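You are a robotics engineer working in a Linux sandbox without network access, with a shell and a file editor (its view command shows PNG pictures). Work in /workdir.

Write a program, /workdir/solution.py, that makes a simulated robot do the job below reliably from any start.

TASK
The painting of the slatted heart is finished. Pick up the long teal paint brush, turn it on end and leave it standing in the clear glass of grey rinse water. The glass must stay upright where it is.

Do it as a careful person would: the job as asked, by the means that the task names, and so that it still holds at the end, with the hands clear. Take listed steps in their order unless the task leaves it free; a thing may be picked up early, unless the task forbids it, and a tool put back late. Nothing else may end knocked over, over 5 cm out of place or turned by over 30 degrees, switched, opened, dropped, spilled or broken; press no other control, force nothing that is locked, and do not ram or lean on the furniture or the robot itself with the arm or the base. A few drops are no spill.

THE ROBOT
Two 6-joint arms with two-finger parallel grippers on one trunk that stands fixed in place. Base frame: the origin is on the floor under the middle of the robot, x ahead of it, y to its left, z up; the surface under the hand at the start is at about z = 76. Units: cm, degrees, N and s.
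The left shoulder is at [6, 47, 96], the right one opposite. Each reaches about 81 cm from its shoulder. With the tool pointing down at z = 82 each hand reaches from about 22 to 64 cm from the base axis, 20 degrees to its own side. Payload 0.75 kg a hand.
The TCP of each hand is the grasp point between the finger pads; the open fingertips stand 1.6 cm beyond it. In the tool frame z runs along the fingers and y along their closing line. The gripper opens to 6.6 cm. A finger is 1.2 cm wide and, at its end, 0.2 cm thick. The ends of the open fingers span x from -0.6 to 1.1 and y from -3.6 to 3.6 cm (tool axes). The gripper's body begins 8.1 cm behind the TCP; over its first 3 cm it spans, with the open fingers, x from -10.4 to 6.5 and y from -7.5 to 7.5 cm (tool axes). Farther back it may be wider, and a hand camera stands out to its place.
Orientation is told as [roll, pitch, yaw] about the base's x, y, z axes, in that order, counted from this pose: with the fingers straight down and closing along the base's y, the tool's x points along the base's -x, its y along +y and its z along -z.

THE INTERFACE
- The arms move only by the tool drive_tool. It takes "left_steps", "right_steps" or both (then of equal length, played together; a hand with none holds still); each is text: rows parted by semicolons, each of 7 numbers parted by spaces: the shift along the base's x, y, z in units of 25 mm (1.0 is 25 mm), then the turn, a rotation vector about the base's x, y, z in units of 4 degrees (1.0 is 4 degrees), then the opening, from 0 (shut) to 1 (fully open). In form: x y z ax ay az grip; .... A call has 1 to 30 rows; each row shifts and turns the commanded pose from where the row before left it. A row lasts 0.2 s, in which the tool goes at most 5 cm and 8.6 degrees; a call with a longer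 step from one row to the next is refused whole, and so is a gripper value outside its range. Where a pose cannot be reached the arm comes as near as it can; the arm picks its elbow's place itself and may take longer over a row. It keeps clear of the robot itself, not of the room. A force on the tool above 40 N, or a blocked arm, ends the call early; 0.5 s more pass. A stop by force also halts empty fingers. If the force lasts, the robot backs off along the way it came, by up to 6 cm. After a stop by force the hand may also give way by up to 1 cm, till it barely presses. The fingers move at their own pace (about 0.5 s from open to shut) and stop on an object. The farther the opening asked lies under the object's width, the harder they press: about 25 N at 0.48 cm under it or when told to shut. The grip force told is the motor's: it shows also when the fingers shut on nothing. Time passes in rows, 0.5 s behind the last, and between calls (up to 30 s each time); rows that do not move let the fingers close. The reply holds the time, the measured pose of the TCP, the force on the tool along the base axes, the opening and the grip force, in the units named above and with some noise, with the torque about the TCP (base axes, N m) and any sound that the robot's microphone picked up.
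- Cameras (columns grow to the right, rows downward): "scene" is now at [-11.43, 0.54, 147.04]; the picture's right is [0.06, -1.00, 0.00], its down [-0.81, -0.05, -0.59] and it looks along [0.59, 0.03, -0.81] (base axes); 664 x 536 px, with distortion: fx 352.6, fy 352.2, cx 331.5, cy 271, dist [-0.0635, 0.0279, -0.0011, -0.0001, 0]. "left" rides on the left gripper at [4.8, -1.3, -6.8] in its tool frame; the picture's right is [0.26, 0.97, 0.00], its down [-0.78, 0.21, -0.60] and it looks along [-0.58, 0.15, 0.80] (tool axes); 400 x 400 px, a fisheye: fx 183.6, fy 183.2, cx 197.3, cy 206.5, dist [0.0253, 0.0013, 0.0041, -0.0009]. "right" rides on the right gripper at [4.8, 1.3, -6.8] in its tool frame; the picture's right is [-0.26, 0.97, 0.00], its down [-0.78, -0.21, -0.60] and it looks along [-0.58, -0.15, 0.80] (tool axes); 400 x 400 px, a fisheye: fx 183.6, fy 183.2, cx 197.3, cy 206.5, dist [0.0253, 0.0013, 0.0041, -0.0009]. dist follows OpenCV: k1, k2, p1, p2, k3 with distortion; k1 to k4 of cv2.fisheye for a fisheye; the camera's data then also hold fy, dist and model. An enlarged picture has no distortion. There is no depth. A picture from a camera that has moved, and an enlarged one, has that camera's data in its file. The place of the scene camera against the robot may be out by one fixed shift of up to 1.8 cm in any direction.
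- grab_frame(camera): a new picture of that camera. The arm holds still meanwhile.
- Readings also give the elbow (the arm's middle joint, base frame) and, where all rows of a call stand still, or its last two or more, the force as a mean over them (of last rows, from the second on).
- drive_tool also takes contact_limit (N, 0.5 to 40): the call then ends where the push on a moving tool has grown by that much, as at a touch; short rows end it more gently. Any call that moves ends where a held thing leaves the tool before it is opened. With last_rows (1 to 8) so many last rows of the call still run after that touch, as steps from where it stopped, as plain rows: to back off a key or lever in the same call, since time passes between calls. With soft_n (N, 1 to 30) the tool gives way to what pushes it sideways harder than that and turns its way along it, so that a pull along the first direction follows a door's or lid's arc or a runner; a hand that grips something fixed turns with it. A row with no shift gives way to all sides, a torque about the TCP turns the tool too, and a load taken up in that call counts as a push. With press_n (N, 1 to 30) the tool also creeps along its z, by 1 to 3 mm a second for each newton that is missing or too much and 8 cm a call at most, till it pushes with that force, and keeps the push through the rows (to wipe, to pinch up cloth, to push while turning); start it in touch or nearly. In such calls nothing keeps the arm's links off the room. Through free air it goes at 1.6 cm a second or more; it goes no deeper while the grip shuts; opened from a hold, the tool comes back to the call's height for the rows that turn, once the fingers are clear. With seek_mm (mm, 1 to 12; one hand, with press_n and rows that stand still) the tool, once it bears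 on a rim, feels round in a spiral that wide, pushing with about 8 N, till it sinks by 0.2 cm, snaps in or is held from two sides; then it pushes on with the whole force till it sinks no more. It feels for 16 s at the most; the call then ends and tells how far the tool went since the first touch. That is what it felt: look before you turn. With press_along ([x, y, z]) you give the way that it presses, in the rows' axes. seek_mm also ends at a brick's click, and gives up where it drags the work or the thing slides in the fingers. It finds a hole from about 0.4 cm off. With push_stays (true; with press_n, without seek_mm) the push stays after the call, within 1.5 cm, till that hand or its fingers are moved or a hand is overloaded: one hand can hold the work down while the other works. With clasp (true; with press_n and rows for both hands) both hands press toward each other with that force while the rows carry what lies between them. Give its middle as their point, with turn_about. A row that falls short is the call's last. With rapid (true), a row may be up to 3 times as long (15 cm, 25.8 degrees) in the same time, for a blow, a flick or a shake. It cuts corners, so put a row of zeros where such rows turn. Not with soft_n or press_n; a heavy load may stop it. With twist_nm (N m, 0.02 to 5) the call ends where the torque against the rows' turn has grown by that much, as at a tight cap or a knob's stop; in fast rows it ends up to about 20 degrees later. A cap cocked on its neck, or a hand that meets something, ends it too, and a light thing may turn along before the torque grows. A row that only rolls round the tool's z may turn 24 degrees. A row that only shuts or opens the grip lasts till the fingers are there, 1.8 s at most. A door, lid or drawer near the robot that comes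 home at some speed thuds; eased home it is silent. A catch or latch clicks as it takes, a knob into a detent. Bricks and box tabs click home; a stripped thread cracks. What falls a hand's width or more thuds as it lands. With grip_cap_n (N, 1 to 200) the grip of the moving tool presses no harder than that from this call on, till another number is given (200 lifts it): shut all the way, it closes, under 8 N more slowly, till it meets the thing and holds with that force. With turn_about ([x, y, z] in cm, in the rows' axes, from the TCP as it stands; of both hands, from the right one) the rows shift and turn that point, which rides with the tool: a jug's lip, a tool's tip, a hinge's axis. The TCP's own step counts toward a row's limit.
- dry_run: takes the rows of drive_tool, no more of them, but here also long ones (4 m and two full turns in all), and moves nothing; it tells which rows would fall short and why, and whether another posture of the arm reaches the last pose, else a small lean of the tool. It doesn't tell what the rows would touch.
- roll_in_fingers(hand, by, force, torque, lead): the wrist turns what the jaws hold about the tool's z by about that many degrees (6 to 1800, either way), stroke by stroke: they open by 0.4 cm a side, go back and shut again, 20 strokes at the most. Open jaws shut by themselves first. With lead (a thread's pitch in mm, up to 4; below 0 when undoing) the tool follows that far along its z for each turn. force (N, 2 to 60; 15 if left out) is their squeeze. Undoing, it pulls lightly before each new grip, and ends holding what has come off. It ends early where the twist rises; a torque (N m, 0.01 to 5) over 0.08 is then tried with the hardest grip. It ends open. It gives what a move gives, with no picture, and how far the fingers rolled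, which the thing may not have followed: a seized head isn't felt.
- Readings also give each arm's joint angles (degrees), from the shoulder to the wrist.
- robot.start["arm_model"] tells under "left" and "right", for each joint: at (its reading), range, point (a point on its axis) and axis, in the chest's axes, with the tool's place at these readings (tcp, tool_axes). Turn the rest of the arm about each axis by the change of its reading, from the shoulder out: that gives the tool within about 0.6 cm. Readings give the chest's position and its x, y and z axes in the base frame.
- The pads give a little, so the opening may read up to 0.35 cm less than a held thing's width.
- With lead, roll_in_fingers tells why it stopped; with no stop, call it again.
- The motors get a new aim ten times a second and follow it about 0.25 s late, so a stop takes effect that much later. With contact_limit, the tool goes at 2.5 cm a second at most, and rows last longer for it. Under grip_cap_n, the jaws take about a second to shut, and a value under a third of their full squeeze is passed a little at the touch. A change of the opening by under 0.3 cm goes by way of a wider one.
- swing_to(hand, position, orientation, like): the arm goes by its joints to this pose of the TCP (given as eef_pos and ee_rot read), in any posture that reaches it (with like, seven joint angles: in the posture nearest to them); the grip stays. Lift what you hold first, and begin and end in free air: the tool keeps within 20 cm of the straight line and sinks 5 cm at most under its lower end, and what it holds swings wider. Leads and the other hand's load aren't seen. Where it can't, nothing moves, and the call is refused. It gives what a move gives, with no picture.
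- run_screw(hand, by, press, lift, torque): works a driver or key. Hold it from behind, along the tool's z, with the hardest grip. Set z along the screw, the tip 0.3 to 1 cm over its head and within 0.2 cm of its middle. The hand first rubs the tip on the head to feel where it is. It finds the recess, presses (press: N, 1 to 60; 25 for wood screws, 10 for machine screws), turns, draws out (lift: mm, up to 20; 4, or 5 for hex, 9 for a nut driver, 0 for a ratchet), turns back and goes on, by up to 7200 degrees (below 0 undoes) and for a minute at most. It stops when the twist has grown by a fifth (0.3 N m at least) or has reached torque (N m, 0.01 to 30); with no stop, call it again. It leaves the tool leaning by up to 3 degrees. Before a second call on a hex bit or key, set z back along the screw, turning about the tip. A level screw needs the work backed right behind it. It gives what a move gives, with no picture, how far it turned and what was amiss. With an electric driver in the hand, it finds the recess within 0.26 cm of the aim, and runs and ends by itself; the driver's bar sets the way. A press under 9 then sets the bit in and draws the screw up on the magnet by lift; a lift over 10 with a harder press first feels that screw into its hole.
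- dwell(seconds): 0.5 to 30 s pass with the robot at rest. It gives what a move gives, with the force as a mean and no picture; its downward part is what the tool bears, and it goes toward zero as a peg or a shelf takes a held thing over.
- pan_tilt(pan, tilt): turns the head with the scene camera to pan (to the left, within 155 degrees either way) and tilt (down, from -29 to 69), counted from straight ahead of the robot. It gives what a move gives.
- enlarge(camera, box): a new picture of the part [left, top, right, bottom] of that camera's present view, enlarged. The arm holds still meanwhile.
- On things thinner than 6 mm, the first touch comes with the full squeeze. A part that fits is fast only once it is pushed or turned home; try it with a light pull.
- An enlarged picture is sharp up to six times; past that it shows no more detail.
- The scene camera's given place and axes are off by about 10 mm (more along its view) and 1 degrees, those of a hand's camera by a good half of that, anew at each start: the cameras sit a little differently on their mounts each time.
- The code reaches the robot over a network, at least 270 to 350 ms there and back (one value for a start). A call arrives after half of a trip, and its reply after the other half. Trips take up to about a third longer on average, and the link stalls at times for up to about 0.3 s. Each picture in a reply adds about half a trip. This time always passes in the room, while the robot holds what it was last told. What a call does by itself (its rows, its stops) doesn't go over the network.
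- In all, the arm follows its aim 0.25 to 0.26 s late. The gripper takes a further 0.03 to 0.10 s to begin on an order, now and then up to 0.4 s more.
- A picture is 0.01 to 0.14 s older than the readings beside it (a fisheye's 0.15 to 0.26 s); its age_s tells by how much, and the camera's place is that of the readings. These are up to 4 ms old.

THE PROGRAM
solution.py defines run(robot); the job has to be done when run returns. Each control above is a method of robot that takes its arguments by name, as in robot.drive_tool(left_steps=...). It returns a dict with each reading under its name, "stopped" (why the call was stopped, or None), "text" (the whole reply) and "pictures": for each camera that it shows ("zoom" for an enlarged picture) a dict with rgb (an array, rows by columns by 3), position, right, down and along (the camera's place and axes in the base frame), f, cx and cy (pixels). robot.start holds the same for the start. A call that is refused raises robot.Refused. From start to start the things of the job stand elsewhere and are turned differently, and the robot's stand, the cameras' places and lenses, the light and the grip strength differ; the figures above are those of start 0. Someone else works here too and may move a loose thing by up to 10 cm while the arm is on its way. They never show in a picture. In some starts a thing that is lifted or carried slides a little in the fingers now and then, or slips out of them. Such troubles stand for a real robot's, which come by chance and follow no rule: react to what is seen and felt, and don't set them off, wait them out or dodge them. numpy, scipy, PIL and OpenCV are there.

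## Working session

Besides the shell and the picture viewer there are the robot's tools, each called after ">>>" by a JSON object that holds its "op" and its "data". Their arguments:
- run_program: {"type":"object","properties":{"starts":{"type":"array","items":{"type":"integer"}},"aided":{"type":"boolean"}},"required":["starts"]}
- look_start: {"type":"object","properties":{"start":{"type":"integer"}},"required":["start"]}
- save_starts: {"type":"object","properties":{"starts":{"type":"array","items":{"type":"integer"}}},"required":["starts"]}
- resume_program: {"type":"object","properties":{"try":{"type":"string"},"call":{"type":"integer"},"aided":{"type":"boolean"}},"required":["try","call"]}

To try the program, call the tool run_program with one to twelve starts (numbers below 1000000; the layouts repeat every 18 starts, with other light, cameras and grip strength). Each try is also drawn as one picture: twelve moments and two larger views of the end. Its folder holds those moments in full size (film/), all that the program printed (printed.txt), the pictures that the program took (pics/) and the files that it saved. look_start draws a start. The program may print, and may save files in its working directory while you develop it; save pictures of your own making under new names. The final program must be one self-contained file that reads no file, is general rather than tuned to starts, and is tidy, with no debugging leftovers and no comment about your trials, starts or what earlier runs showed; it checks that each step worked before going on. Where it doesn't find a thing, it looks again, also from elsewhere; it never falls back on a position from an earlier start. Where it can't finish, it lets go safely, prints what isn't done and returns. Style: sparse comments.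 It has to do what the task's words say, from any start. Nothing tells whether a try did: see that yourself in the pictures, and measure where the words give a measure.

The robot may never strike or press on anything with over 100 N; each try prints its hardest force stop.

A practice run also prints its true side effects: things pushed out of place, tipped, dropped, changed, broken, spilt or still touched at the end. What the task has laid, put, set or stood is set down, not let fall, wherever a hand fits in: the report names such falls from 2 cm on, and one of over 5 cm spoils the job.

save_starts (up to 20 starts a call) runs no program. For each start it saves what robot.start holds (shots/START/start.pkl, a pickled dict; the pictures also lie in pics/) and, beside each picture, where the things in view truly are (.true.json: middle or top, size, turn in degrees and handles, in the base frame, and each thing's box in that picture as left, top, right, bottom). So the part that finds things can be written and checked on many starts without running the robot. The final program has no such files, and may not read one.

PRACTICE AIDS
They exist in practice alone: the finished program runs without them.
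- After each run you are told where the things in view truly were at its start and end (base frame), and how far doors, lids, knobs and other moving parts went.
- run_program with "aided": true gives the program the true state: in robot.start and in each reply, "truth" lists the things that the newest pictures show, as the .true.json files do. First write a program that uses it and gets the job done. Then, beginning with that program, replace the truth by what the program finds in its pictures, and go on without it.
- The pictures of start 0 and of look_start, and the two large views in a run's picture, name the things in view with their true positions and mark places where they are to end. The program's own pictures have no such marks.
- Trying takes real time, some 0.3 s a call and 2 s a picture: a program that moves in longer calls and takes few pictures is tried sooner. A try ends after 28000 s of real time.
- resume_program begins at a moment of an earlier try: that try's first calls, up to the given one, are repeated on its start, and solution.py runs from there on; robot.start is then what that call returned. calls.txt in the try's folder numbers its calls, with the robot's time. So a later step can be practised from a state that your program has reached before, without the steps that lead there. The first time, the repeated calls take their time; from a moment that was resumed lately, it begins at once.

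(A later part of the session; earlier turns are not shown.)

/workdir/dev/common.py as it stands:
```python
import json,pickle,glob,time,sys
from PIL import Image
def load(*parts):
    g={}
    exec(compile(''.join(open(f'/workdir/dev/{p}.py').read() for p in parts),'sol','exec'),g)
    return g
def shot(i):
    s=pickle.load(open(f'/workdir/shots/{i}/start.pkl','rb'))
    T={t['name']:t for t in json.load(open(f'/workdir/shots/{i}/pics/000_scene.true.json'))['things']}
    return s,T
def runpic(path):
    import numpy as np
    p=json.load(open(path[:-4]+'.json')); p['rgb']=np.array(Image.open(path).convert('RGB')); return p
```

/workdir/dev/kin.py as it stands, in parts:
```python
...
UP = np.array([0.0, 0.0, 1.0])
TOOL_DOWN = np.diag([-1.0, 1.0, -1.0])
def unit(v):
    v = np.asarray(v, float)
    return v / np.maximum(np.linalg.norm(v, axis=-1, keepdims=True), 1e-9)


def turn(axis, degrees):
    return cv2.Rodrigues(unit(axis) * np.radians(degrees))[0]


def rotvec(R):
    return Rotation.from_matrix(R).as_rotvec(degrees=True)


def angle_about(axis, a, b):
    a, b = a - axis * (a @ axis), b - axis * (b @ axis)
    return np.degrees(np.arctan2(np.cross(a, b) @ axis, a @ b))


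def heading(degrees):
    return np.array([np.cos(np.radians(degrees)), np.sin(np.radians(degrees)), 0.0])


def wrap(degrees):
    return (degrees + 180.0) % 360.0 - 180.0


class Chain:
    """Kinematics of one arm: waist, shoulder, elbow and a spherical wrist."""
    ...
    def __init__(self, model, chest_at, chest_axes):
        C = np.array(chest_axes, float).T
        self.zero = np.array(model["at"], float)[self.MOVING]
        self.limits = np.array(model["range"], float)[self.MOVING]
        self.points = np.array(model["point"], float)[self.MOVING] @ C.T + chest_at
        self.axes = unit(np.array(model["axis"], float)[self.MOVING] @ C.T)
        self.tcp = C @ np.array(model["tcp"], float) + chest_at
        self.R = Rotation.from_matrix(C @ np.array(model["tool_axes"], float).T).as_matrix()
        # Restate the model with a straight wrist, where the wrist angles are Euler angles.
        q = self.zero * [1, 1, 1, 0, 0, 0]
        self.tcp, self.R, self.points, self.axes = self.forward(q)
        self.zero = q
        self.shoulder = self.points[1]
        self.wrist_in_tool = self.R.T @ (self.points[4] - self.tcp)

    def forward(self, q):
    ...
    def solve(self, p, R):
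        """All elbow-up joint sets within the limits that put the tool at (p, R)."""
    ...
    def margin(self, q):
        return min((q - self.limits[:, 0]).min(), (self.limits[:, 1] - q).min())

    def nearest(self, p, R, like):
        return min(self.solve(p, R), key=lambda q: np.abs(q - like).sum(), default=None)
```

```bash
cd /workdir; cat > dev/view.py <<'E'


TEAL, GOLD, SHADE, TINT, SHOWN = range(5)


def colour_maps(rgb):
    """Tealness, goldness, brightness and saturation, with the room's white as the unit."""
    rgb = np.asarray(rgb, np.float32)
    pixels = rgb[::3, ::3].reshape(-1, 3) + 1
    top = pixels.max(1)
    level = np.percentile(top, 90)
    pale = pixels[(top < 250) & (top > 0.5 * level) & (pixels.min(1) > 0.75 * top)]
    cast = np.median(pale / pale.max(1, keepdims=True), 0) if len(pale) > 50 else np.ones(3)
    r, g, b = np.moveaxis(rgb / (cast * max(level, 100)), -1, 0)
    shade = np.maximum(np.maximum(r, g), b)
    teal = np.minimum(g, b) - r - 0.5 * np.abs(g - b)
    gold = np.minimum(r - b, 2 * (g - b)) / (r + 0.1)
    tint = shade - np.minimum(np.minimum(r, g), b)
    return np.dstack([np.maximum(teal, 0), np.maximum(gold, 0), shade, tint]).astype(np.float32)


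class View:
    """A picture with its camera model."""

    def __init__(self, picture):
        self.maps = colour_maps(picture["rgb"])
        self.eye = np.array(picture["position"], float)
        self.axes = np.array([picture["right"], picture["down"], picture["along"]], float)
        self.focal = np.array([picture["f"], picture.get("fy", picture["f"])], float)
        self.middle = np.array([picture["cx"], picture["cy"]], float)
        self.fisheye = picture.get("model") == "fisheye"
        self.dist = np.array(picture.get("dist", np.zeros(5)), float)
        self.size = np.array(self.maps.shape[1::-1])

    def project(self, points):
        """Pixels of base-frame points, and whether each lies in the picture."""
        x, y, z = np.moveaxis((np.asarray(points, float) - self.eye) @ self.axes.T, -1, 0)
        k = self.dist
        if self.fisheye:
            r = np.maximum(np.hypot(x, y), 1e-9)
            t = np.arctan2(r, z)
            scale = t * np.polyval([*k[3::-1], 1], t * t) / r
            u, v, valid = x * scale, y * scale, t * self.focal[0] < 0.49 * self.size[0]
        else:
            x, y = x / np.maximum(z, 1e-3), y / np.maximum(z, 1e-3)
            r2 = x * x + y * y
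            scale = np.polyval([k[4], k[1], k[0], 1], r2)
            u = x * scale + 2 * k[2] * x * y + k[3] * (r2 + 2 * x * x)
            v = y * scale + 2 * k[3] * x * y + k[2] * (r2 + 2 * y * y)
            valid = (z > 0) & (r2 < 6)
        uv = np.stack([u, v], -1) * self.focal + self.middle
        return uv, valid & ((uv >= 1) & (uv <= self.size - 2)).all(-1)

    def sample(self, points):
        """The colour maps at a two-dimensional array of points; zero outside the picture."""
        uv, valid = self.project(points)
        uv = np.where(valid[..., None], uv, -9).astype(np.float32)
        return [*np.moveaxis(cv2.remap(self.maps, uv, None, cv2.INTER_LINEAR), -1, 0), valid]

    def pixel_size(self, point):
        return np.linalg.norm(point - self.eye) / self.focal[0]

    def onto_plane(self, points, origin, normal):
        rays = points - self.eye
        return self.eye + rays * ((origin - self.eye) @ normal / (rays @ normal))[..., None]

    def anchor(self, centre, normal, at):
        """Correct the camera's pose so that a ring it sees lies level, with its centre at `at`."""
        R = cv2.Rodrigues(np.cross(normal, UP))[0]
        self.eye, self.axes = at + R @ (self.eye - centre), self.axes @ R.T


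def grid(origin, first, second, along_first, along_second):
    return origin + along_first[:, None, None] * first + along_second[None, :, None] * second
E
cat > dev/const.py <<'E'


AHEAD, LEFT = np.eye(3)[:2]
TABLE = 76.0
LYING = TABLE + 0.4

# The brush, in cm from the tip of its bristles. The collar parts the ferrule from the handle.
BRUSH_LENGTH, COLLAR, BRISTLE_PAINT = 23.9, 6.15, 1.1

RIM, RIM_RADIUS = TABLE + 9.1, 3.8
GLASS_FLOOR = TABLE + 1.1
E
cat > dev/see.py <<'E'


Brush = namedtuple("Brush", "collar axis score collar_seen")


def read_line(view, point, axis, side, span):
    """Along a line: how much it looks like handle and ferrule, and the handle's offset from it."""
    across = np.arange(-18, 19) * 0.1
    maps = view.sample(grid(point, axis, side, span, across))
    core = np.abs(across) < 0.45
    teal, gold = (
        m[:, core].max(1) - np.maximum(m[:, :3].mean(1), m[:, -3:].mean(1)) for m in maps[:2])
    teal, gold = np.clip((teal - 0.03) / 0.05, 0, 1), np.clip((gold - 0.08) / 0.12, 0, 1)
    clear = maps[SHOWN][:, core].all(1) & (maps[SHADE][:, core].max(1) > 0.33)
    weight = np.clip(maps[TEAL] - 0.5 * maps[TEAL].max(1, keepdims=True), 0, 0.06)
    weight = weight * (np.abs(across) < 1.1) + 1e-9
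    return teal, gold, clear | (teal > 0.5), weight @ across / weight.sum(1)


def match_brush(view, point, axis, normal, reach, expected):
    """Slide the brush's colour pattern along a line and fit the line to the handle."""
    step = 0.1
    s = np.arange(-270, 271) * step + COLLAR
    handle = (s > COLLAR + 1.4) & (s < BRUSH_LENGTH)
    ferrule = (s > BRISTLE_PAINT) & (s < COLLAR - 0.3)
    beyond = ((s > -3) & (s < COLLAR)) | ((s > BRUSH_LENGTH + 0.3) & (s < BRUSH_LENGTH + 8))
    span = np.arange(-reach - 28, reach + 28, step)
    for _ in range(3):
        side = np.cross(normal, axis)
        teal, gold, clear, offset = read_line(view, point, -axis, side, span)
        score = step * (np.correlate((2 * teal - 1) * clear, handle, "same")
                        + np.correlate((2 * gold - 1) * clear, ferrule, "same")
                        - np.correlate(teal, beyond, "same"))
        bias = 0.03 * np.abs(span - (point - expected) @ axis)
        best = np.argmax(score - bias)
        at = span[best]
        use = (teal > 0.5) & (span > at) & (span < at + BRUSH_LENGTH - COLLAR)
        if use.sum() < 25:
            return Brush(point, axis, 0.0, False)
        weight = np.ones(use.sum())
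        for _ in range(4):
            slope, shift = np.polyfit(span[use] - at, offset[use], 1, w=weight)
            weight = 1 / np.hypot(1, (offset[use] - shift - slope * (span[use] - at)) / 0.05)
        point, axis = point - at * axis + shift * side, unit(axis - slope * side)
    near = np.flatnonzero(np.abs(span - at) < 2.5)
    change = np.cumsum((gold - teal)[near]) * step
    seen = change.max() > 0.6 and change.max() - change[-1] > 0.5
    if seen:
        gap = span[near][change > change.max() - 0.06]
        point = point - ((gap[0] + gap[-1]) / 2 - at) * axis
    return Brush(point, axis, score[best], seen)


def find_brush(view, origin, normal, reach, like=None, least=9.0):
    """The brush in a plane, within `reach` of `origin`; `like` settles what the picture can't."""
    first = unit(np.cross(normal, np.eye(3)[np.argmin(np.abs(normal))]))
    second = np.cross(normal, first)
    step = 0.2
    span = np.arange(-reach, reach, step)
    teal = view.sample(grid(origin, first, second, span, span))[TEAL]
    mask = (cv2.morphologyEx(teal, cv2.MORPH_TOPHAT, np.ones((11, 11))) > 0.06).astype(np.uint8)
    rows, columns = np.indices(mask.shape)
    found = []
    for _ in range(4):
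        lines = cv2.HoughLines(mask, 2, np.pi / 180, 25)
        if lines is None:
            break
        rho, theta = lines[0, 0].astype(float)
        on_line = np.abs(columns * np.cos(theta) + rows * np.sin(theta) - rho) < 5
        cells = np.argwhere(on_line & (mask > 0)) * step - reach
        mask[on_line] = 0
        point = origin + np.median(cells, 0) @ [first, second]
        axis = np.cos(theta) * first - np.sin(theta) * second
        across = np.cross(normal, axis)
        point += across * np.median((origin + cells @ [first, second] - point) @ across)
        for way in (axis, -axis):
            found.append(match_brush(view, point, way, normal, 12, like.collar if like else point))
    found = [b for b in found if b.score >= least]
    return max(found, key=lambda b: b.score + (2 * b.axis @ like.axis if like else 0), default=None)


def shifted(image, rows, columns):
    move = np.float32([[1, 0, columns], [0, 1, rows]])
    return cv2.warpAffine(image, move, image.shape[::-1], flags=cv2.WARP_INVERSE_MAP | cv2.INTER_LINEAR)


def ring_candidates(view, origin, reach, stretches):
    """Places in the rim's plane where a thin dark ring of the rim's size shows."""
    step = 0.2 if reach > 20 else 0.125
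    away = unit((origin - view.eye) * [1, 1, 0])
    side = np.cross(UP, away)
    span = np.arange(-reach - 5, reach + 5, step)
    shade = view.sample(grid(origin, away, side, span, span))[SHADE]
    shade = np.log(cv2.GaussianBlur(shade, (0, 0), 0.6) + 0.05)
    ways = np.array([heading(a)[:2] for a in np.arange(0, 180, 10)]) / step
    ridges = []
    for way in ways:
        depth = np.minimum(shifted(shade, *0.45 * way), shifted(shade, *-0.45 * way)) - shade
        ridge = cv2.dilate(np.clip(depth / 0.08, 0, 1), np.ones((3, 3)))
        ridges.append(ridge - cv2.blur(ridge, (int(2.5 / step),) * 2))
    found = []
    for stretch in stretches:
        score = sum(shifted(ridge, *sign * RIM_RADIUS * way * stretch)
                    for ridge, way in zip(ridges, ways) for sign in (1, -1)) / (2 * len(ways))
        peaks = (score == cv2.dilate(score, np.ones((15, 15)))) & (score > 0.15)
        for i, j in np.argwhere(peaks):
            found.append((score[i, j], origin + span[i] * away + span[j] * side, stretch))
    return sorted(found, key=lambda c: -c[0])


def fit_rim(view, centre, stretch):
    """Centre and normal of the rim as this camera sees it, and the share of it that shows."""
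    away = unit((centre - view.eye) * [1, 1, 0])
    side = np.cross(UP, away)
    angles = np.linspace(0, 2 * np.pi, 90, endpoint=False)[:, None]
    spokes = np.cos(angles) * stretch[0] * away + np.sin(angles) * stretch[1] * side
    start, normal = centre, UP
    half = int(np.clip(2 * view.pixel_size(centre), 0.25, 0.5) / 0.025)
    x = np.zeros(5)

    def pose(x):
        return start + x[:3], unit([x[3], x[4], 1])

    def misses(x, points):
        centre, normal = pose(x)
        return np.linalg.norm(view.onto_plane(points, centre, normal) - centre, axis=1) - RIM_RADIUS

    for window in (20, 12, 8):
        radii = RIM_RADIUS + 0.025 * np.arange(-window - half, window + half + 1)
        points = centre + spokes[:, None] * radii[:, None]
        shade = np.log(cv2.GaussianBlur(view.sample(points)[SHADE], (9, 1), 1.5) + 0.05)
        depth = np.minimum(shade[:, :-2 * half], shade[:, 2 * half:]) - shade[:, half:-half]
        dark = points[np.arange(len(points)), depth.argmax(1) + half][depth.max(1) > 0.04]
        if len(dark) < 20:
            return centre, normal, 0.0
        x = least_squares(
            lambda x: np.r_[misses(x, dark) / 0.06, x[2] / 3, x[3:] / 0.06], x, loss="cauchy").x
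        centre, normal = pose(x)
        first = unit(np.cross(side, normal))
        spokes = np.cos(angles) * first + np.sin(angles) * np.cross(normal, first)
    return centre, normal, (np.abs(misses(x, dark)) < 0.04 + 0.008 * half).sum() / len(spokes)


def holds_grey_water(view, centre, normal):
    side = unit(np.cross(normal, centre - view.eye))
    maps = view.sample(grid(centre, -normal, side, np.linspace(3.5, 7, 8), np.linspace(-2.4, 2.4, 9)))
    grey = (maps[SHADE] > 0.25) & (maps[SHADE] < 0.8) & (maps[TINT] < 0.16) & (maps[GOLD] < 0.1)
    return grey.mean() > 0.4


def find_rim(view, origin, reach, loose=False):
    """The glass's rim near `origin`, as (centre, normal); `loose` allows for a hand camera's errors."""
    stretches = [(1.0, 1.0)]
    if loose:
        stretches = [(a * b, a) for a in (0.86, 0.93, 1, 1.07, 1.15) for b in (0.86, 0.93, 1, 1.07, 1.15)]
    best, found = 0.5, None
    tried = []
    for _, centre, stretch in ring_candidates(view, origin, reach, stretches):
        if all(np.linalg.norm(centre - other) > 0.6 for other in tried) and holds_grey_water(view, centre, UP):
            tried.append(centre)
            centre, normal, share = fit_rim(view, centre, stretch)
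            if share > best and abs(centre[2] - RIM) < 8 and normal[2] > 0.97:
                best, found = share, (centre, normal)
            if best > 0.8 or len(tried) >= 5:
                break
    return found
E
sed -i '1i from collections import namedtuple\n' dev/kin.py
cat > /tmp/t1.py <<'E'
import sys; sys.path.insert(0,'dev')
from common import *
import numpy as np
g=load('kin','const','view','see'); globals().update(g)
np.set_printoptions(precision=2,suppress=True)
for i in range(int(sys.argv[1]),int(sys.argv[2])):
    s,T=shot(i); v=View(s['pictures']['scene'])
    B=np.array(T['teal flat brush']['centre']);u=heading(T['teal flat brush']['yaw']);G=np.array(T['rinse glass']['centre'])
    t=time.time(); b=find_brush(v,np.array([45,0,LYING]),UP,50); t1=time.time()
    r=find_rim(v,np.array([42,5,RIM]),42); t2=time.time()
    o=f'{i} {t1-t:.2f} {t2-t1:.2f} '
    if b: o+=f"brush {b.score:.1f} {int(b.collar_seen)} {(b.collar-B-5.8*u)[:2]} {angle_about(UP,u,b.axis):.1f}"
    else: o+='NO BRUSH'
    if r: o+=f" glass {(v.onto_plane(r[0],RIM*UP,UP)-G)[:2]} z {r[0][2]:.1f} n {r[1][:2]} {fit_rim(v,r[0],(1,1))[2]:.2f}"
    else: o+=' NO GLASS'
    print(o)
E
python3 /tmp/t1.py 0 54
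```

```text
0 0.19 0.37 brush 20.9 1 [ 2.23 -1.1 ] -1.3 glass [ 2.53 -0.22] z 88.0 n [-0.04 -0.  ] 0.99
1 0.14 0.35 brush 16.6 1 [ 0.27 -0.59] -0.4 glass [-0.39 -1.42] z 82.7 n [-0.03  0.02] 0.97
2 0.13 0.34 brush 20.0 1 [2.59 0.35] -0.1 glass [1.67 0.02] z 85.5 n [-0.02  0.01] 0.99
3 0.13 0.39 brush 18.0 1 [-2.25  2.04] 1.5 glass [-2.77  1.15] z 83.1 n [-0.02  0.01] 1.00
4 0.13 0.37 brush 20.6 1 [-0.48 -2.16] -1.1 glass [-0.   -1.49] z 85.6 n [-0.04 -0.01] 0.96
5 0.14 0.43 brush 20.6 1 [1.51 0.  ] -0.3 glass [0.82 0.22] z 85.6 n [-0.02 -0.  ] 0.99
6 0.21 0.33 brush 20.8 1 [0.41 0.94] -2.2 glass [0.15 0.84] z 86.8 n [-0.04 -0.01] 1.00
7 0.12 0.36 brush 18.7 1 [ 2.6  -1.89] 1.1 glass [ 2.14 -1.52] z 85.0 n [-0.04  0.01] 1.00
8 0.16 0.33 brush 20.8 1 [1.19 0.9 ] -0.1 glass [1.43 1.57] z 86.8 n [-0.05 -0.  ] 0.96
9 0.15 0.32 brush 20.6 1 [ 0.3  -1.23] -0.3 glass [ 0.02 -0.73] z 87.2 n [-0.01 -0.01] 0.93
10 0.15 0.40 brush 16.2 1 [2.71 0.01] -0.1 glass [ 1.97 -0.58] z 85.0 n [-0.07  0.  ] 0.96
11 0.15 0.44 brush 20.8 1 [-2.51 -0.32] 0.6 glass [-2.78  0.32] z 85.9 n [ 0.01 -0.01] 1.00
12 0.15 0.47 brush 18.1 1 [-0.16 -1.45] -2.4 glass [-0.24 -2.2 ] z 84.3 n [-0.03 -0.01] 0.93
13 0.24 0.31 brush 20.5 1 [-0.03  1.87] -0.7 glass [-0.52  1.32] z 85.1 n [-0.01 -0.01] 0.98
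14 0.23 0.42 brush 19.0 1 [-1.25 -2.35] 0.5 glass [-1.47 -1.72] z 85.1 n [-0.04 -0.01] 0.97
15 0.15 0.32 brush 19.1 1 [1.   1.39] 0.0 glass [0.37 0.75] z 84.9 n [-0.02  0.01] 0.96
16 0.16 0.46 brush 20.3 1 [0.59 1.24] -0.5 glass [0.45 0.72] z 85.2 n [-0.04 -0.01] 0.97
17 0.18 0.34 brush 20.4 1 [-0.11  1.7 ] -2.0 glass [0.51 2.19] z 87.6 n [-0.01 -0.02] 1.00
18 0.20 0.88 brush 20.6 1 [-1.04  0.8 ] 1.1 glass [-2.33 -0.05] z 84.9 n [-0.    0.02] 0.78
19 0.13 0.34 brush 20.8 1 [-0.11  1.18] -1.1 glass [0.35 1.48] z 87.4 n [-0.02  0.  ] 1.00
20 0.18 0.42 brush 17.8 1 [1.55 0.5 ] -0.2 glass [0.87 0.15] z 85.1 n [-0.03  0.01] 0.93
21 0.23 0.54 brush 18.1 1 [-0.37 -1.49] 0.9 glass [-0.36 -1.38] z 84.6 n [-0.03  0.02] 0.97
22 0.15 0.39 brush 20.8 1 [ 0.76 -1.22] 0.4 glass [ 0.4  -0.19] z 86.3 n [-0.03  0.  ] 1.00
23 0.23 0.46 brush 20.6 1 [ 0.51 -0.05] -0.1 glass [-0.4   0.12] z 85.3 n [-0.03 -0.01] 0.99
24 0.18 0.36 brush 19.6 1 [-0.91 -1.58] -1.9 glass [-0.83 -2.07] z 84.6 n [-0.02  0.01] 0.96
25 0.15 0.31 brush 20.8 1 [-0.99 -0.77] 0.4 glass [-0.87 -0.17] z 86.1 n [-0.01 -0.01] 0.98
26 0.14 0.45 brush 20.1 1 [-0.77  1.08] 0.8 glass [-0.96  2.05] z 86.8 n [-0.03 -0.01] 0.98
27 0.18 0.50 brush 20.2 1 [-2.95 -1.  ] 1.3 glass [-5.14 -1.37] z 82.9 n [-0.01  0.02] 0.82
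28 0.15 0.51 brush 20.0 1 [0.71 1.03] -0.3 glass [0.5  0.23] z 84.9 n [-0.02 -0.  ] 0.98
29 0.22 0.31 brush 20.9 1 [ 1.67 -2.03] 0.7 glass [ 1.3  -1.21] z 85.9 n [-0.03  0.  ] 0.94
30 0.17 0.36 brush 17.7 1 [ 1.64 -0.  ] -1.0 glass [ 1.14 -0.42] z 86.0 n [-0.04 -0.02] 0.91
31 0.14 0.44 brush 20.8 1 [0.31 0.83] 0.3 glass [-0.43  0.28] z 85.2 n [ 0.01 -0.01] 1.00
32 0.17 0.41 brush 18.0 1 [-0.88  1.35] 2.0 glass [-1.34  1.62] z 84.9 n [0.01 0.  ] 0.96
33 0.17 0.38 brush 17.3 1 [-1.19  1.58] -0.2 glass [-1.89  0.81] z 83.6 n [-0.01  0.  ] 0.97
34 0.15 0.40 brush 20.2 1 [ 1.56 -0.47] -0.1 glass [ 1.18 -0.38] z 86.5 n [-0.05 -0.01] 0.92
35 0.16 0.60 brush 19.1 1 [ 0.29 -0.46] -0.5 glass [-0.86 -2.22] z 83.4 n [-0.01 -0.  ] 1.00
36 0.16 0.44 brush 19.9 1 [ 0.56 -0.5 ] -0.3 glass [ 0.25 -0.45] z 86.6 n [-0.03 -0.  ] 1.00
37 0.16 0.43 brush 19.9 1 [-0.2  0.5] 0.3 glass [-0.32  0.7 ] z 86.3 n [-0.03 -0.  ] 1.00
38 0.14 0.41 brush 19.2 1 [0.63 0.39] 0.2 glass [-0.28 -0.25] z 84.3 n [-0.   -0.01] 0.97
39 0.14 0.59 brush 20.8 1 [-0.96 -0.29] 2.4 glass [-1.57  0.24] z 85.8 n [-0.02 -0.01] 0.99
40 0.16 0.39 brush 20.7 1 [ 1.77 -1.91] 0.1 glass [ 1.44 -1.17] z 85.8 n [-0.03  0.02] 0.99
41 0.15 0.38 brush 20.7 1 [-0.8  -0.02] 0.4 glass [-1.91  0.27] z 85.4 n [-0.03  0.01] 1.00
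42 0.15 0.38 brush 20.4 1 [2.68 2.24] -0.7 glass [1.94 1.78] z 85.7 n [-0.02 -0.01] 0.96
43 0.15 0.33 brush 20.4 1 [-1.06 -0.85] 0.0 glass [-0.96 -0.94] z 85.1 n [-0.01 -0.02] 0.97
44 0.14 0.49 brush 20.4 1 [-1.24 -0.22] 1.2 glass [-2.25 -0.33] z 84.2 n [-0.03 -0.  ] 0.99
45 0.15 0.38 brush 20.7 1 [ 0.23 -0.92] 1.8 glass [-1.27 -1.2 ] z 84.4 n [-0.01  0.01] 0.92
46 0.14 0.44 brush 18.3 1 [0.21 1.54] -1.1 glass [0.26 0.73] z 84.2 n [-0.03 -0.02] 0.96
47 0.16 0.43 brush 20.1 1 [-0.78 -0.55] 1.2 glass [-2.01 -0.84] z 83.3 n [-0.04  0.02] 0.97
48 0.14 0.36 brush 16.8 1 [-0.59  0.95] -1.5 glass [-0.88  0.22] z 84.9 n [-0.03  0.01] 0.96
49 0.14 0.44 brush 20.7 1 [-0.99 -0.33] -0.9 glass [-1.31 -0.81] z 85.2 n [-0.   -0.01] 0.99
50 0.15 0.41 brush 18.9 1 [1.05 0.25] 1.4 glass [0.64 0.73] z 86.5 n [-0.01 -0.02] 1.00
51 0.16 0.35 brush 18.0 1 [ 0.33 -1.1 ] -1.2 glass [ 0.56 -1.13] z 87.5 n [-0.03  0.  ] 0.99
52 0.16 0.34 brush 18.4 1 [0.99 1.12] -0.2 glass [0.74 0.59] z 84.6 n [-0.05 -0.01] 0.92
53 0.14 0.37 brush 20.3 1 [-0.06  1.68] -0.7 glass [-0.62  0.8 ] z 85.4 n [-0.01 -0.02] 0.98
```

```bash
cd /workdir; cat > /tmp/t2.py <<'E'
import sys; sys.path.insert(0,'dev')
from common import *
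import numpy as np
g=load('kin','const','view','see'); globals().update(g)
np.set_printoptions(precision=2,suppress=True)
L=pickle.load(open('runs/014_start6/log.pkl','rb'))
G=np.array([32.5,8.2,RIM])
def one(i):
    tag,cam,P,T,r=L[i]; v=View(P); t=time.time()
    rim=find_rim(v,G,8,loose=not cam.startswith('scene'))
    if rim is None: print(i,tag,cam,'no rim'); return
    sh=fit_rim(v,rim[0],(1,1))[2]
    v.anchor(*rim,G)
    p=np.array(r['right_eef_pos']);R=Rotation.from_euler('xyz',r['right_ee_rot'],degrees=True).as_matrix()@TOOL_DOWN
    ax=R[:,0]; mid=p+R@[4,0,1.2]; ray=unit(mid-v.eye); n=unit(ray-ax*(ray@ax))
    t1=time.time()
    b=find_brush(v,mid,n,18,Brush(p+R@[9.85,0,1.2],ax,0,0))
    print(i,tag,cam,f'{t1-t:.2f} {time.time()-t1:.2f}',rim[0]-G,rim[1][:2],round(sh,2),b and (round(b.score,1),b.collar_seen))
    return v,b,[t for t in T if t['name']=='teal flat brush'][0],p,R
O={i:one(i) for i in (8,9,12,13,14,15,16,17,18,19,20,21,22,23,30,31,32,33)}
for a,b in((9,13),(8,12),(23,21),(22,20),(31,33),(30,32)):
    A=[];y=[];N=[]
    for v,s,T,p,R in(O[a],O[b]):
        ray=unit(s.collar-v.eye);n=unit(np.cross(ray,s.axis));m=np.cross(n,ray);N.append(n)
        A+=[n,m];y+=[n@v.eye,m@v.eye]
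    c,res=np.linalg.lstsq(np.array(A),np.array(y),rcond=None)[:2]; u=unit(np.cross(*N)); u*=-np.sign(u[2])
    print(a,b,'centre',c-5.8*u,'true',T['centre'],'gap',res**.5,'u',u,'tip',c+6.15*u-G,'foot',T['foot_top_z'],'u tool',R.T@u,'collar tool',R.T@(c-p))
E
python3 /tmp/t2.py
```

```text
8 above scene 0.15 0.08 [-1.17  0.55  1.85] [-0.04 -0.01] 0.94 (np.float32(18.4), np.True_)
9 above scene_zoom 0.15 0.06 [-1.24  0.48  1.89] [-0.03 -0.01] 0.97 (np.float32(18.3), np.True_)
12 m left 1.12 0.05 [-1.33 -0.57  0.24] [0.05 0.02] 0.66 (np.float32(20.7), np.True_)
13 m left_zoom 0.41 0.05 [-1.21 -0.26  0.47] [0.04 0.01] 0.91 (np.float32(14.4), np.True_)
14 m left 0.72 0.05 [-1.32 -0.54  0.25] [0.05 0.02] 0.71 (np.float32(20.9), np.True_)
15 m left_zoom 0.49 0.05 [-1.21 -0.24  0.49] [0.04 0.01] 0.88 (np.float32(16.2), np.True_)
16 m left 0.88 0.07 [-1.31 -0.51  0.28] [0.05 0.02] 0.63 (np.float32(21.0), np.True_)
17 m left_zoom 0.62 0.07 [-1.21 -0.2   0.51] [0.04 0.01] 0.86 (np.float32(20.7), np.True_)
18 m left 0.92 0.05 [-1.29 -0.53  0.25] [0.04 0.02] 0.58 (np.float32(17.4), np.True_)
19 m left_zoom 0.64 0.05 [-1.18 -0.25  0.47] [0.04 0.01] 0.82 (np.float32(17.6), np.True_)
20 m left 0.62 0.05 [-1.28 -0.45  0.28] [0.05 0.02] 0.57 (np.float32(14.4), np.True_)
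21 m left_zoom 0.77 0.07 [-1.18 -0.27  0.45] [0.04 0.01] 0.78 (np.float32(14.7), np.True_)
22 lean scene 0.12 0.06 [-1.17  0.56  1.84] [-0.04 -0.01] 0.92 (np.float32(11.3), np.True_)
23 lean scene_zoom 0.13 0.07 [-1.3   0.47  1.95] [-0.03 -0.01] 0.96 (np.float32(12.2), np.True_)
30 back scene 0.13 0.07 [-1.19  0.54  1.88] [-0.04 -0.01] 0.92 (np.float32(12.3), np.False_)
31 back scene_zoom 0.13 0.07 [-1.33  0.46  1.99] [-0.03 -0.01] 0.96 (np.float32(12.9), np.True_)
32 back left 0.93 0.07 [-1.31 -0.37  0.31] [0.05 0.03] 0.6 (np.float32(10.0), np.False_)
33 back left_zoom 0.58 0.07 [-1.21 -0.29  0.48] [0.04 0.01] 0.81 (np.float32(10.7), np.False_)
9 13 centre [34.71  6.58 99.18] true [34.9, 6.5, 99.7] gap [0.14] u [-0.37  0.17 -0.91] tip [-2.19  0.46  3.16] foot [88.3, 111.1] u tool [1.   0.04 0.02] collar tool [10.39  1.61  1.17]
8 12 centre [34.62  6.5  99.31] true [34.9, 6.5, 99.7] gap [0.14] u [-0.36  0.17 -0.92] tip [-2.21  0.32  3.26] foot [88.3, 111.1] u tool [1.   0.03 0.02] collar tool [10.3   1.66  1.05]
23 21 centre [35.09  6.87 88.31] true [35.4, 6.8, 88.7] gap [0.27] u [-0.37  0.18 -0.91] tip [-1.81  0.81 -7.69] foot [77.3, 100.0] u tool [1.   0.03 0.01] collar tool [10.29  1.81  0.96]
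22 20 centre [35.04  6.83 88.24] true [35.4, 6.8, 88.7] gap [0.28] u [-0.37  0.18 -0.91] tip [-1.84  0.83 -7.76] foot [77.3, 100.0] u tool [1.   0.04 0.02] collar tool [10.36  1.82  0.94]
31 33 centre [36.75  6.01 88.24] true [36.7, 6.2, 87.3] gap [1.67] u [-0.55  0.24 -0.8 ] tip [-2.35  0.68 -6.39] foot [77.1, 97.5] u tool [0.97 0.25 0.01] collar tool [ 9.43  1.03 10.9 ]
30 32 centre [36.91  5.9  88.48] true [36.7, 6.2, 87.3] gap [1.45] u [-0.54  0.25 -0.8 ] tip [-2.1   0.67 -6.19] foot [77.1, 97.5] u tool [0.97 0.24 0.02] collar tool [ 9.14  0.93 10.92]
```

```bash
cd /workdir; python3 - <<'E'
import re
s=open('dev/see.py').read()
s=s.replace("def fit_rim(view, centre, stretch):","def fit_rim(view, centre, stretch, tilt_doubt):")
s=s.replace("x[2] / 3, x[3:] / 0.06]","x[2] / 3, x[3:] / tilt_doubt]")
s=s.replace("""        x = least_squares(
            lambda x: np.r_[misses(x, dark) / 0.06, x[2] / 3, x[3:] / tilt_doubt], x, loss="cauchy").x
""","""        x = least_squares(
            lambda x: np.r_[softened(misses(x, dark) / 0.06), x[2] / 3, x[3:] / tilt_doubt], x).x
""")
s=s.replace("fit_rim(view, centre, stretch)\n","fit_rim(view, centre, stretch, 0.06 if loose else 0.002)\n")
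open('dev/see.py','w').write(s)
s=open('dev/kin.py').read()
s=s.replace('''def wrap(degrees):
    return (degrees + 180.0) % 360.0 - 180.0
''','''def degrees_between(a, b):
    return np.degrees(np.arccos(np.clip(unit(a) @ unit(b), -1, 1)))


def frame(x, z):
    """The rotation whose first column is along x and whose third is nearest to z."""
    x = unit(x)
    z = unit(z - x * (x @ z))
    return np.column_stack([x, np.cross(z, x), z])


def excess(value):
    return np.maximum(value, 0.0)


def softened(residuals):
    """Residuals whose squares grow only slowly for outliers."""
    return np.sign(residuals) * np.sqrt(np.log1p(np.square(residuals)))
''')
open('dev/kin.py','w').write(s)
E
cat > dev/const.py <<'E'


AHEAD, LEFT = np.eye(3)[:2]
TABLE = 76.0
PLATE_EDGE, PLATE_TOP = 19.7, 83.0

# The brush, in cm from the tip of its bristles. The collar parts the ferrule from the handle.
BRUSH_LENGTH, COLLAR, GRIP_AT = 23.9, 6.0, 15.5
LYING = TABLE + 0.4
GRIP_POINT = np.array([0.0, 0.0, 1.25])

RIM, RIM_RADIUS, GLASS_DEPTH = TABLE + 9.1, 3.8, 8.0
LEAN, TIP_OFFSET = 20.0, 0.8
HOVER = 6.0

# Spheres (x, y, z, radius) round the gripper, in the tool frame.
FINGERS = np.array([[0.2, y, z, r] for w, z, r in ((1.8, 0, 0.9), (2.6, -3, 1.6)) for y in (-w, w)])
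PALM = np.array([
    [0, -3, -6.5, 2.4], [0, 3, -6.5, 2.4], [0, -5, -10, 3.1], [0, 5, -10, 3.1], [0, 0, -10, 3.5],
    [5, 0, -7, 2.2], [-5, 0, -10, 2.2], [-8, 0, -10.8, 3], [0, 0, -15, 4], [0, 0, -20, 4.5]])
E
sed -i 's/BRISTLE_PAINT/1.1/' dev/see.py
cat > dev/arm.py <<'E'


class Setback(Exception):
    """A step did not work out; the job starts over from a safe state."""


def clearance(balls, glass):
    """The least gap between spheres and the table, the robot's plate or the glass."""
    x, y, z, r = balls.T
    to_plate = np.hypot(excess(x - PLATE_EDGE), excess(z - PLATE_TOP))
    to_table = np.where(r > 2, z - TABLE, np.inf)
    gaps = [to_plate, to_table]
    if glass is not None:
        gaps.append(np.hypot(excess(np.hypot(x - glass[0], y - glass[1]) - 4), excess(z - RIM)))
    return (np.min(gaps, 0) - r).min()


def gap_between(balls, others):
    distance = np.linalg.norm(balls[:, None, :3] - others[:, :3], axis=-1)
    return (distance - balls[:, 3:] - others[:, 3]).min()


def hidden_share(balls, eye, points):
    """The share of the points that the spheres hide from the eye."""
    rays, to_ball = unit(points - eye), balls[:, :3] - eye
    along = np.clip(rays @ to_ball.T, 0, np.linalg.norm(points - eye, axis=1)[:, None])
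    miss = np.linalg.norm(along[..., None] * rays[:, None] - to_ball, axis=-1)
    return (miss < balls[:, 3] + 1).any(1).mean()


class Arm:
    def __init__(self, robot, readings, name):
        self.robot, self.readings, self.name = robot, readings, name
        self.chain = Chain(readings["arm_model"][name], np.array(readings["chest position"]),
                           readings["chest axes"])
        self.aim = self.pose()
        self.opening = 1.0
        self.holding = False
        camera = View(readings["pictures"][name])
        self.eye = self.aim[1].T @ (camera.eye - self.aim[0])
        self.gaze = self.aim[1].T @ camera.axes[2]

    def read(self, key):
        return self.readings[f"{self.name}_{key}"]

    def pose(self):
        turned = Rotation.from_euler("xyz", self.read("ee_rot"), degrees=True)
        return np.array(self.read("eef_pos"), float), turned.as_matrix() @ TOOL_DOWN

    def joints(self):
        return np.array(self.read("joint angles"), float)[Chain.MOVING]

    def balls(self, q):
        p, R, points, _ = self.chain.forward(q)
        hand = np.vstack([FINGERS, PALM])
        forearm = np.linspace(points[2], points[4], 6)[:-1]
        return np.c_[np.vstack([p + hand[:, :3] @ R.T, forearm]), np.r_[hand[:, 3], [3.5] * 5]]

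    def strain(self, q, glass):
        """How ill a posture suits: little room, a stretched arm, a straight wrist, a joint's end."""
        balls = self.balls(q)
        room = clearance(balls, glass)
        if room < 0.8 or q[2] < 20:
            return np.inf
        return (excess(3.5 - room) + 0.1 * excess(50 - q[2]) + 0.1 * excess(20 - abs(q[4]))
                + 0.1 * excess(10 - self.chain.margin(q)))

    def within_reach(self, p, R):
        wrist = p + R @ self.chain.wrist_in_tool - self.chain.shoulder
        most = np.sqrt(excess((self.chain.span - 0.5) ** 2 - wrist[2] ** 2))
        return p - wrist * [1, 1, 0] * excess(1 - most / np.hypot(*wrist[:2]))

    def drive(self, poses):
        for first in range(0, len(poses), 30):
            rows = []
            for p, R in poses[first:first + 30]:
                step = [*(p - self.aim[0]) / 2.5, *rotvec(R @ self.aim[1].T) / 4, self.opening]
                rows.append(" ".join(f"{value:.4f}" for value in step))
                self.aim = p, R
            reply = self.robot.drive_tool(**{f"{self.name}_steps": "; ".join(rows)})
            self.readings.update(reply)
            dbg_move(self)  # dbg
            p, R = self.pose()
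            astray = np.linalg.norm(p - self.aim[0]) > 6 or np.linalg.norm(rotvec(R @ self.aim[1].T)) > 10
            if reply["stopped"] or astray:
                self.aim = p, R
                raise Setback(f"{self.name} arm stopped: {reply['stopped'] or 'it fell short'}")
            if self.holding and not self.grips_something():
                raise Setback("the brush slipped out of the fingers")

    def grips_something(self):
        return self.read("grip_width") > 0.22

    def glide(self, p, R, speed=2.0, rest=0):
        """Send the commanded pose along a straight line, `speed` cm a row."""
        p0, R0 = self.aim
        spin = rotvec(R @ R0.T)
        count = int(max(np.linalg.norm(p - p0) / speed, np.linalg.norm(spin) / 5)) + 1
        poses = []
        for t in np.arange(1, count + 1) / count:
            turned = Rotation.from_rotvec(t * spin, degrees=True).as_matrix() @ R0
            poses.append((self.within_reach(p0 + t * (p - p0), turned), turned))
        self.drive(poses + poses[-1:] * rest)

    def move(self, p, R=None, speed=2.0, tries=1, tolerance=0.25):
        """Bring the measured pose to (p, R), making up for the lag of the soft joints."""
        for _ in range(tries):
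            at, turned = self.pose()
            lead = self.aim[1] if R is None else R @ turned.T @ self.aim[1]
            self.glide(self.aim[0] + p - at, lead, speed)
            if np.linalg.norm(self.pose()[0] - p) < tolerance:
                return

    def shift(self, by, speed=2.0, rest=0):
        self.glide(self.aim[0] + by, self.aim[1], speed, rest)

    def rise(self, height):
        if self.pose()[0][2] < height - 3:
            self.shift(UP * (height + 2 - self.aim[0][2]))

    def fingers(self, opening, rest=1):
        self.opening = opening
        self.drive([self.aim] * rest)

    def travel(self, goal, glass, other):
        """Go by the joints to a posture, lifting the shoulder on the way as far as room demands."""
        start = self.chain.nearest(*self.aim, self.joints())
        start = self.joints() if start is None else start
        others = other.balls(other.joints())

        def posture(t, lift):
            q = start + t * (goal - start)
            q[1] = max(q[1] - lift * np.sin(np.pi * t), self.chain.limits[1, 0] + 3)
            return q

        def room(q):
            balls = self.balls(q)
            if self.holding:
                # A brush that turns in the fingers may point any way.
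                balls = np.vstack([balls, [*self.chain.forward(q)[0], GRIP_AT + 1.5]])
            return min(clearance(balls, glass), gap_between(balls, others) + 2, 5.0)

        lift = max((0, 8, 16, 24, 32), key=lambda lift: sum(
            room(posture(t, lift)) for t in np.linspace(0.1, 0.9, 9)) - 0.02 * lift)
        for count in range(2, 200, 2):
            poses = [self.chain.forward(posture(t, lift))[:2] for t in np.linspace(0, 1, count + 1)]
            if all(np.linalg.norm(b[0] - a[0]) < 2.5 and np.linalg.norm(rotvec(b[1] @ a[1].T)) < 6
                   for a, b in zip(poses, poses[1:])):
                break
        dbg('travel', self.name, 'lift', lift, 'rows', count, 'room', [round(room(posture(t, lift)), 1) for t in np.linspace(0, 1, 6)], goal)  # dbg
        self.drive(poses)
E
python3 - <<'E'
s=open('/workdir/dev/kin.py').read()
s=s.replace("""        self.shoulder = self.points[1]
""","""        self.shoulder = self.points[1]
        self.span = np.linalg.norm(np.diff(self.points[[1, 2, 4]], axis=0), axis=1).sum()
""")
open('/workdir/dev/kin.py','w').write(s)
E
cat > dev/plan.py <<'E'


Hold = namedtuple("Hold", "axis length")
Placing = namedtuple("Placing", "cost R lean hover")


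def tip_in_tool(hold):
    return GRIP_POINT + hold.length * hold.axis


def fresh_hold(tilt):
    return Hold(turn(LEFT, -tilt) @ AHEAD, GRIP_AT)


def grasp_pose(arm, brush, tilt, like=None):
    """(cost, p, R, q) of the grip on a lying brush, a little askew if the wrist's range demands it."""
    for skew in (0, 4, -4, 8, -8, 12, -12):
        R = turn(UP, skew) @ frame(brush.axis, -UP) @ turn(LEFT, tilt)
        p = brush.collar - (GRIP_AT - COLLAR) * brush.axis - R @ GRIP_POINT
        for q in arm.chain.solve(p, R):
            near = abs(q[3]) < 120 if like is None else np.abs(q - like).max() < 60
            if near and arm.chain.margin(q) > (7 if like is None else 3):
                return 0.04 * abs(tilt) + 0.05 * abs(skew), p, R, q
    return np.inf, None, None, None


def grasp_cost(arm, brush, tilt, glass):
    cost, _, _, q = grasp_pose(arm, brush, tilt)
    return cost if q is None else cost + arm.strain(q, glass)


def tip_goal(glass, lean, height):
    return glass - TIP_OFFSET * lean + height * UP


def landmarks(glass, lean):
    """What a camera has to see: the rim, and the brush over it."""
    ring = [glass + RIM_RADIUS * heading(a) for a in range(0, 360, 60)]
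    return np.array(ring + [glass + h * (UP + 0.35 * lean) for h in range(0, 13, 2)])


def plan_placing(arm, hold, glass, scene_eye, like=None):
    """The best way for the hand to lean the brush in the glass, or None."""
    outward = angle_about(UP, AHEAD, glass - arm.chain.shoulder)
    in_hand = frame(hold.axis, np.cross(hold.axis, LEFT))
    best = Placing(np.inf, None, None, None)
    for swing, side in product((0, 20, -20, 40, -40), (-90, 90, -135, 135, 180, -45, 45)):
        lean = heading(outward + swing + side)
        axis = turn(np.cross(UP, lean), LEAN) @ -UP
        R = frame(axis, heading(outward + swing)) @ in_hand.T
        cost = (0.005 * abs(swing) + 1.2 * abs(np.cos(np.radians(side)))
                + 0.1 * excess(35 - degrees_between(axis, glass - scene_eye)))
        if cost >= best.cost:
            continue
        low, high = (tip_goal(glass, lean, h) - R @ tip_in_tool(hold) for h in (-GLASS_DEPTH, HOVER))
        for q in arm.chain.solve(low, R):
            hover = arm.chain.nearest(high, R, q)
            if hover is None or np.abs(hover - q).max() > 70:
                continue
            total = cost + arm.strain(q, glass) + 0.5 * arm.strain(hover, glass)
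            total += 5 * hidden_share(arm.balls(q), scene_eye, landmarks(glass, lean))
            total += 0.0 if like is None else 0.01 * np.abs(hover - like).sum()
            if total < best.cost:
                best = Placing(total, R, lean, hover)
    return best


def plan_watching(arm, holder, placing, glass, scene_eye, avoid=()):
    """A posture from which the free hand's camera sees the glass across the scene camera's view."""
    high = holder.balls(placing.hover)
    held = np.vstack([high, high - [0, 0, HOVER + GLASS_DEPTH, 0]])
    swept = np.vstack([held, [*holder.chain.forward(placing.hover)[0], GRIP_AT]])
    marks = landmarks(glass, placing.lean)
    best, least = None, np.inf
    for bearing, distance in product(range(0, 360, 15), (28, 34, 42)):
        eye = glass + distance * heading(bearing) + (6 + 0.4 * distance) * UP
        sight = unit(glass + 15 * UP - eye)
        R = frame(-UP, sight)
        R = turn(np.cross(UP, sight), 90) @ R
        gaze = frame(arm.gaze, np.cross(arm.gaze, LEFT))
        R = frame(sight, -UP) @ gaze.T
        p = eye - R @ arm.eye
        across = abs(unit((glass - scene_eye) * [1, 1, 0]) @ heading(bearing))
        cost = 4 * across ** 2 + 0.08 * distance + 5 * hidden_share(held, eye, marks)
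        cost += sum(3 * excess(1 - np.linalg.norm(p - tried) / 15) for tried in avoid)
        for q in arm.chain.solve(p, R):
            balls = arm.balls(q)
            room = gap_between(balls, swept)
            total = cost + arm.strain(q, glass) + 0.5 * excess(7 - room) + 0.01 * abs(q[3])
            total += 5 * hidden_share(balls, scene_eye, marks)
            if room > 2 and total < least:
                best, least = q, total
    return best
E
python3 - <<'E'
s=open('/workdir/dev/plan.py').read()
s=s.replace("""        R = frame(-UP, sight)
        R = turn(np.cross(UP, sight), 90) @ R
""","")
open('/workdir/dev/plan.py','w').write(s)
E
sed -i 's/^from collections import namedtuple$/from collections import namedtuple\nfrom itertools import product/' dev/kin.py
cat > /tmp/t3.py <<'E'
import sys; sys.path.insert(0,'dev')
from common import *
import numpy as np
g=load('kin','const','view','see','arm','plan'); globals().update(g)
np.set_printoptions(precision=1,suppress=True,linewidth=200)
for i in range(18):
    s,T=shot(i); A={h:Arm(None,s,h) for h in('left','right')}
    B=np.array(T['teal flat brush']['centre']);u=heading(T['teal flat brush']['yaw']);G=np.array(T['rinse glass']['centre']);G[2]=RIM
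    b=Brush(B+5.95*u,u,0,True); eye=np.array([-11,0.7,148.]); t=time.time(); O=[]
    for h,tilt in product(A,(0,12,-12,24,-24)):
        c=grasp_cost(A[h],b,tilt,G)
        if c<np.inf:
            P=plan_placing(A[h],fresh_hold(tilt),G,eye); O.append((c+P.cost,c,h,tilt,P))
    O.sort(key=lambda o:o[0]); tot,c,h,tilt,P=O[0]
    o=A['left' if h=='right' else 'right']
    print(i,f'{time.time()-t:.1f}s',h,tilt,f'{c:.1f} {P.cost:.1f}',grasp_pose(A[h],b,tilt)[3],end=' ')
    if P.R is None: print('none'); continue
    q=plan_watching(o,A[h],P,G,eye); p,R=o.chain.forward(q)[:2]
    print('hover',P.hover,'lean',P.lean[:2],'z',P.R[:,2],'watch',q,p+R@o.eye-G,R[:,2],R[:,0])
E
python3 /tmp/t3.py
```

```text
0 0.5s right 0 0.0 1.2 [ 23.3  40.8  84.2   0.1  55.  111.2] hover [ 55.9  42.   74.9   2.1 -40.5  12.9] lean [ 0.2 -1. ] z [0.6 0.8 0.2] watch [ -8.8  27.2 134.8 113.7 115.4  18.5] [-7.2 27.  17.2] [ 0.3 -0.8  0.5] [-0.2  0.5  0.9]
1 0.6s right 0 0.0 0.9 [44.7 40.9 84.   0.1 55.2 85.6] hover [  48.    38.1   82.3  144.2   51.6 -134. ] lean [ 0.6 -0.8] z [0.2 0.9 0.2] watch [ -2.   24.5 145.1 116.6 117.1  10. ] [-7.2 27.  17.2] [ 0.3 -0.8  0.5] [-0.2  0.5  0.9]
2 0.7s right 0 0.0 0.9 [  43.    35.6   94.4   -0.    49.9 -141.1] hover [  48.4   36.4   85.6  144.6   53.  -134.9] lean [ 0.6 -0.8] z [0.2 0.9 0.2] watch [ -0.7  24.1 147.5 117.  117.7   7.9] [-7.2 27.1 17.2] [ 0.3 -0.8  0.5] [-0.2  0.5  0.9]
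3 0.8s right 0 0.0 0.9 [ 44.1  35.6  94.3  -0.   50.1 -20. ] hover [  46.9   33.8   90.5  145.2   55.1 -136.2] lean [ 0.6 -0.8] z [0.2 0.9 0.2] watch [ -0.3  29.8 127.1 110.3 115.5  24.6] [ 0.  28.  17.2] [ 0.1 -0.8  0.5] [-0.1  0.5  0.9]
4 0.7s right 0 0.0 0.9 [ 57.2  38.6  88.6  -0.   52.8 -47.8] hover [  57.1   42.1   74.8  143.    48.5 -131.7] lean [ 0.7 -0.7] z [0.1 1.  0.2] watch [-26.9  23.1 158.   85.7 121.2  -2.1] [-7.3 27.  17.2] [ 0.3 -0.8  0.5] [-0.2  0.5  0.9]
5 0.7s right 0 0.0 0.8 [ 56.7  35.   95.7  -0.1  49.3 -97.3] hover [ 57.7  24.  108.6   0.9 -56.1  14.1] lean [ 0.3 -1. ] z [0.5 0.8 0.2] watch [  4.7  27.9 133.5 112.6 115.5  19.3] [ 0.  28.  17.2] [ 0.1 -0.8  0.5] [-0.1  0.5  0.9]
6 0.6s right 0 0.4 0.9 [ 50.4  30.6 104.2   0.   45.1 165.3] hover [  50.2   25.4  105.9  145.9   61.7 -139.5] lean [ 0.6 -0.8] z [0.2 1.  0.2] watch [  5.2  24.7 143.4 110.2 117.9  12.3] [ 0.  28.  17.2] [ 0.1 -0.8  0.5] [-0.1  0.5  0.9]
7 0.7s right 0 0.0 0.9 [ 52.8  34.7  96.3  -0.   49.1 -21.2] hover [  46.3   40.1   78.6  143.7   50.1 -132.9] lean [ 0.5 -0.8] z [0.3 0.9 0.2] watch [ -1.   26.2 139.5 119.3 115.1  13.7] [-7.2 27.  17.2] [ 0.3 -0.8  0.5] [-0.2  0.5  0.9]
8 0.9s right 0 0.0 0.9 [ 57.4  38.9  87.9  -0.1  53.2 -54.6] hover [  43.9   33.2   91.6  145.3   55.5 -136.4] lean [ 0.5 -0.9] z [0.3 0.9 0.2] watch [  3.   32.  121.2 114.6 112.7  27.8] [ 0.  28.  17.2] [ 0.1 -0.8  0.5] [-0.1  0.5  0.9]
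9 0.6s left 0 0.0 0.9 [  55.    33.7   98.3   -0.    48.  -154. ] hover [  -1.8    9.   134.1  142.6   73.7 -143.2] lean [-0.1  1. ] z [ 0.8 -0.6  0.2] watch [  39.2   58.8   55.1  -40.8  -66.4 -138.7] [ -0.  -34.   19.6] [0.1 0.9 0.5] [-0.1 -0.5  0.9]
10 0.7s right 0 0.0 0.9 [ 39.3  48.   69.9   0.   62.1 118.2] hover [  49.    25.8  105.3  145.9   61.4 -139.4] lean [ 0.6 -0.8] z [0.2 1.  0.2] watch [  6.1  26.  140.2 111.7 116.9  14.2] [ 0.  28.  17.2] [ 0.1 -0.8  0.5] [-0.1  0.5  0.9]
11 0.8s right 0 0.0 0.9 [ 54.4  29.4 106.6  -0.   44.  -41.6] hover [  46.5   33.7   90.6  145.2   55.2 -136.2] lean [ 0.6 -0.8] z [0.2 0.9 0.2] watch [  0.4  30.5 126.1 111.1 115.2  24.9] [-0.  28.  17.2] [ 0.1 -0.8  0.5] [-0.1  0.5  0.9]
12 0.7s right 0 0.0 0.9 [ 40.   42.5  80.9   0.   56.6 129.9] hover [  46.4   35.6   87.1  144.8   53.6 -135.3] lean [ 0.6 -0.8] z [0.3 0.9 0.2] watch [  2.9  24.9 143.6 121.8 115.7  10.6] [-7.2 27.  17.2] [ 0.3 -0.8  0.5] [-0.2  0.5  0.9]
13 0.4s right 0 0.4 0.8 [  43.7   21.8  121.5   -0.    36.7 -164.4] hover [ 57.7  25.2 106.4   1.  -55.1  14. ] lean [ 0.3 -1. ] z [0.5 0.8 0.2] watch [  3.   28.  132.6 111.6 115.9  20.4] [-0.  28.  17.2] [ 0.1 -0.8  0.5] [-0.1  0.5  0.9]
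14 0.3s right -24 1.0 inf [ 35.8  58.3  53.   23.1  56.  -64.1] none
15 0.7s right 0 0.0 0.9 [ 46.   35.8  94.    0.   50.2 126.9] hover [  45.3   37.3   84.   144.4   52.3 -134.4] lean [ 0.5 -0.8] z [0.3 0.9 0.2] watch [  2.8  25.6 140.1 122.6 114.3  13.2] [-7.3 27.  17.2] [ 0.3 -0.8  0.5] [-0.2  0.5  0.9]
16 0.8s right 0 0.0 1.0 [43.8 35.7 94.3  0.1 50.  93.7] hover [  51.7   33.1   91.9  120.7   73.1 -118.7] lean [ 0.9 -0.4] z [-0.3  0.9  0.2] watch [  0.9  22.8 161.6  96.6 122.   -5.9] [ 0.  28.  17.2] [ 0.1 -0.8  0.5] [-0.1  0.5  0.9]
17 0.2s right 12 0.5 3.3 [ 48.8  22.8 120.8  10.1  25.5 150.1] hover [ 65.9  54.5  42.5 -15.8  -9.2  30.1] lean [ 0.4 -0.9] z [0.4 0.9 0. ] watch [-55.   22.7 160.1  71.9 120.5  -3.9] [-14.   24.2  17.2] [ 0.5 -0.7  0.5] [-0.3  0.4  0.9]
```

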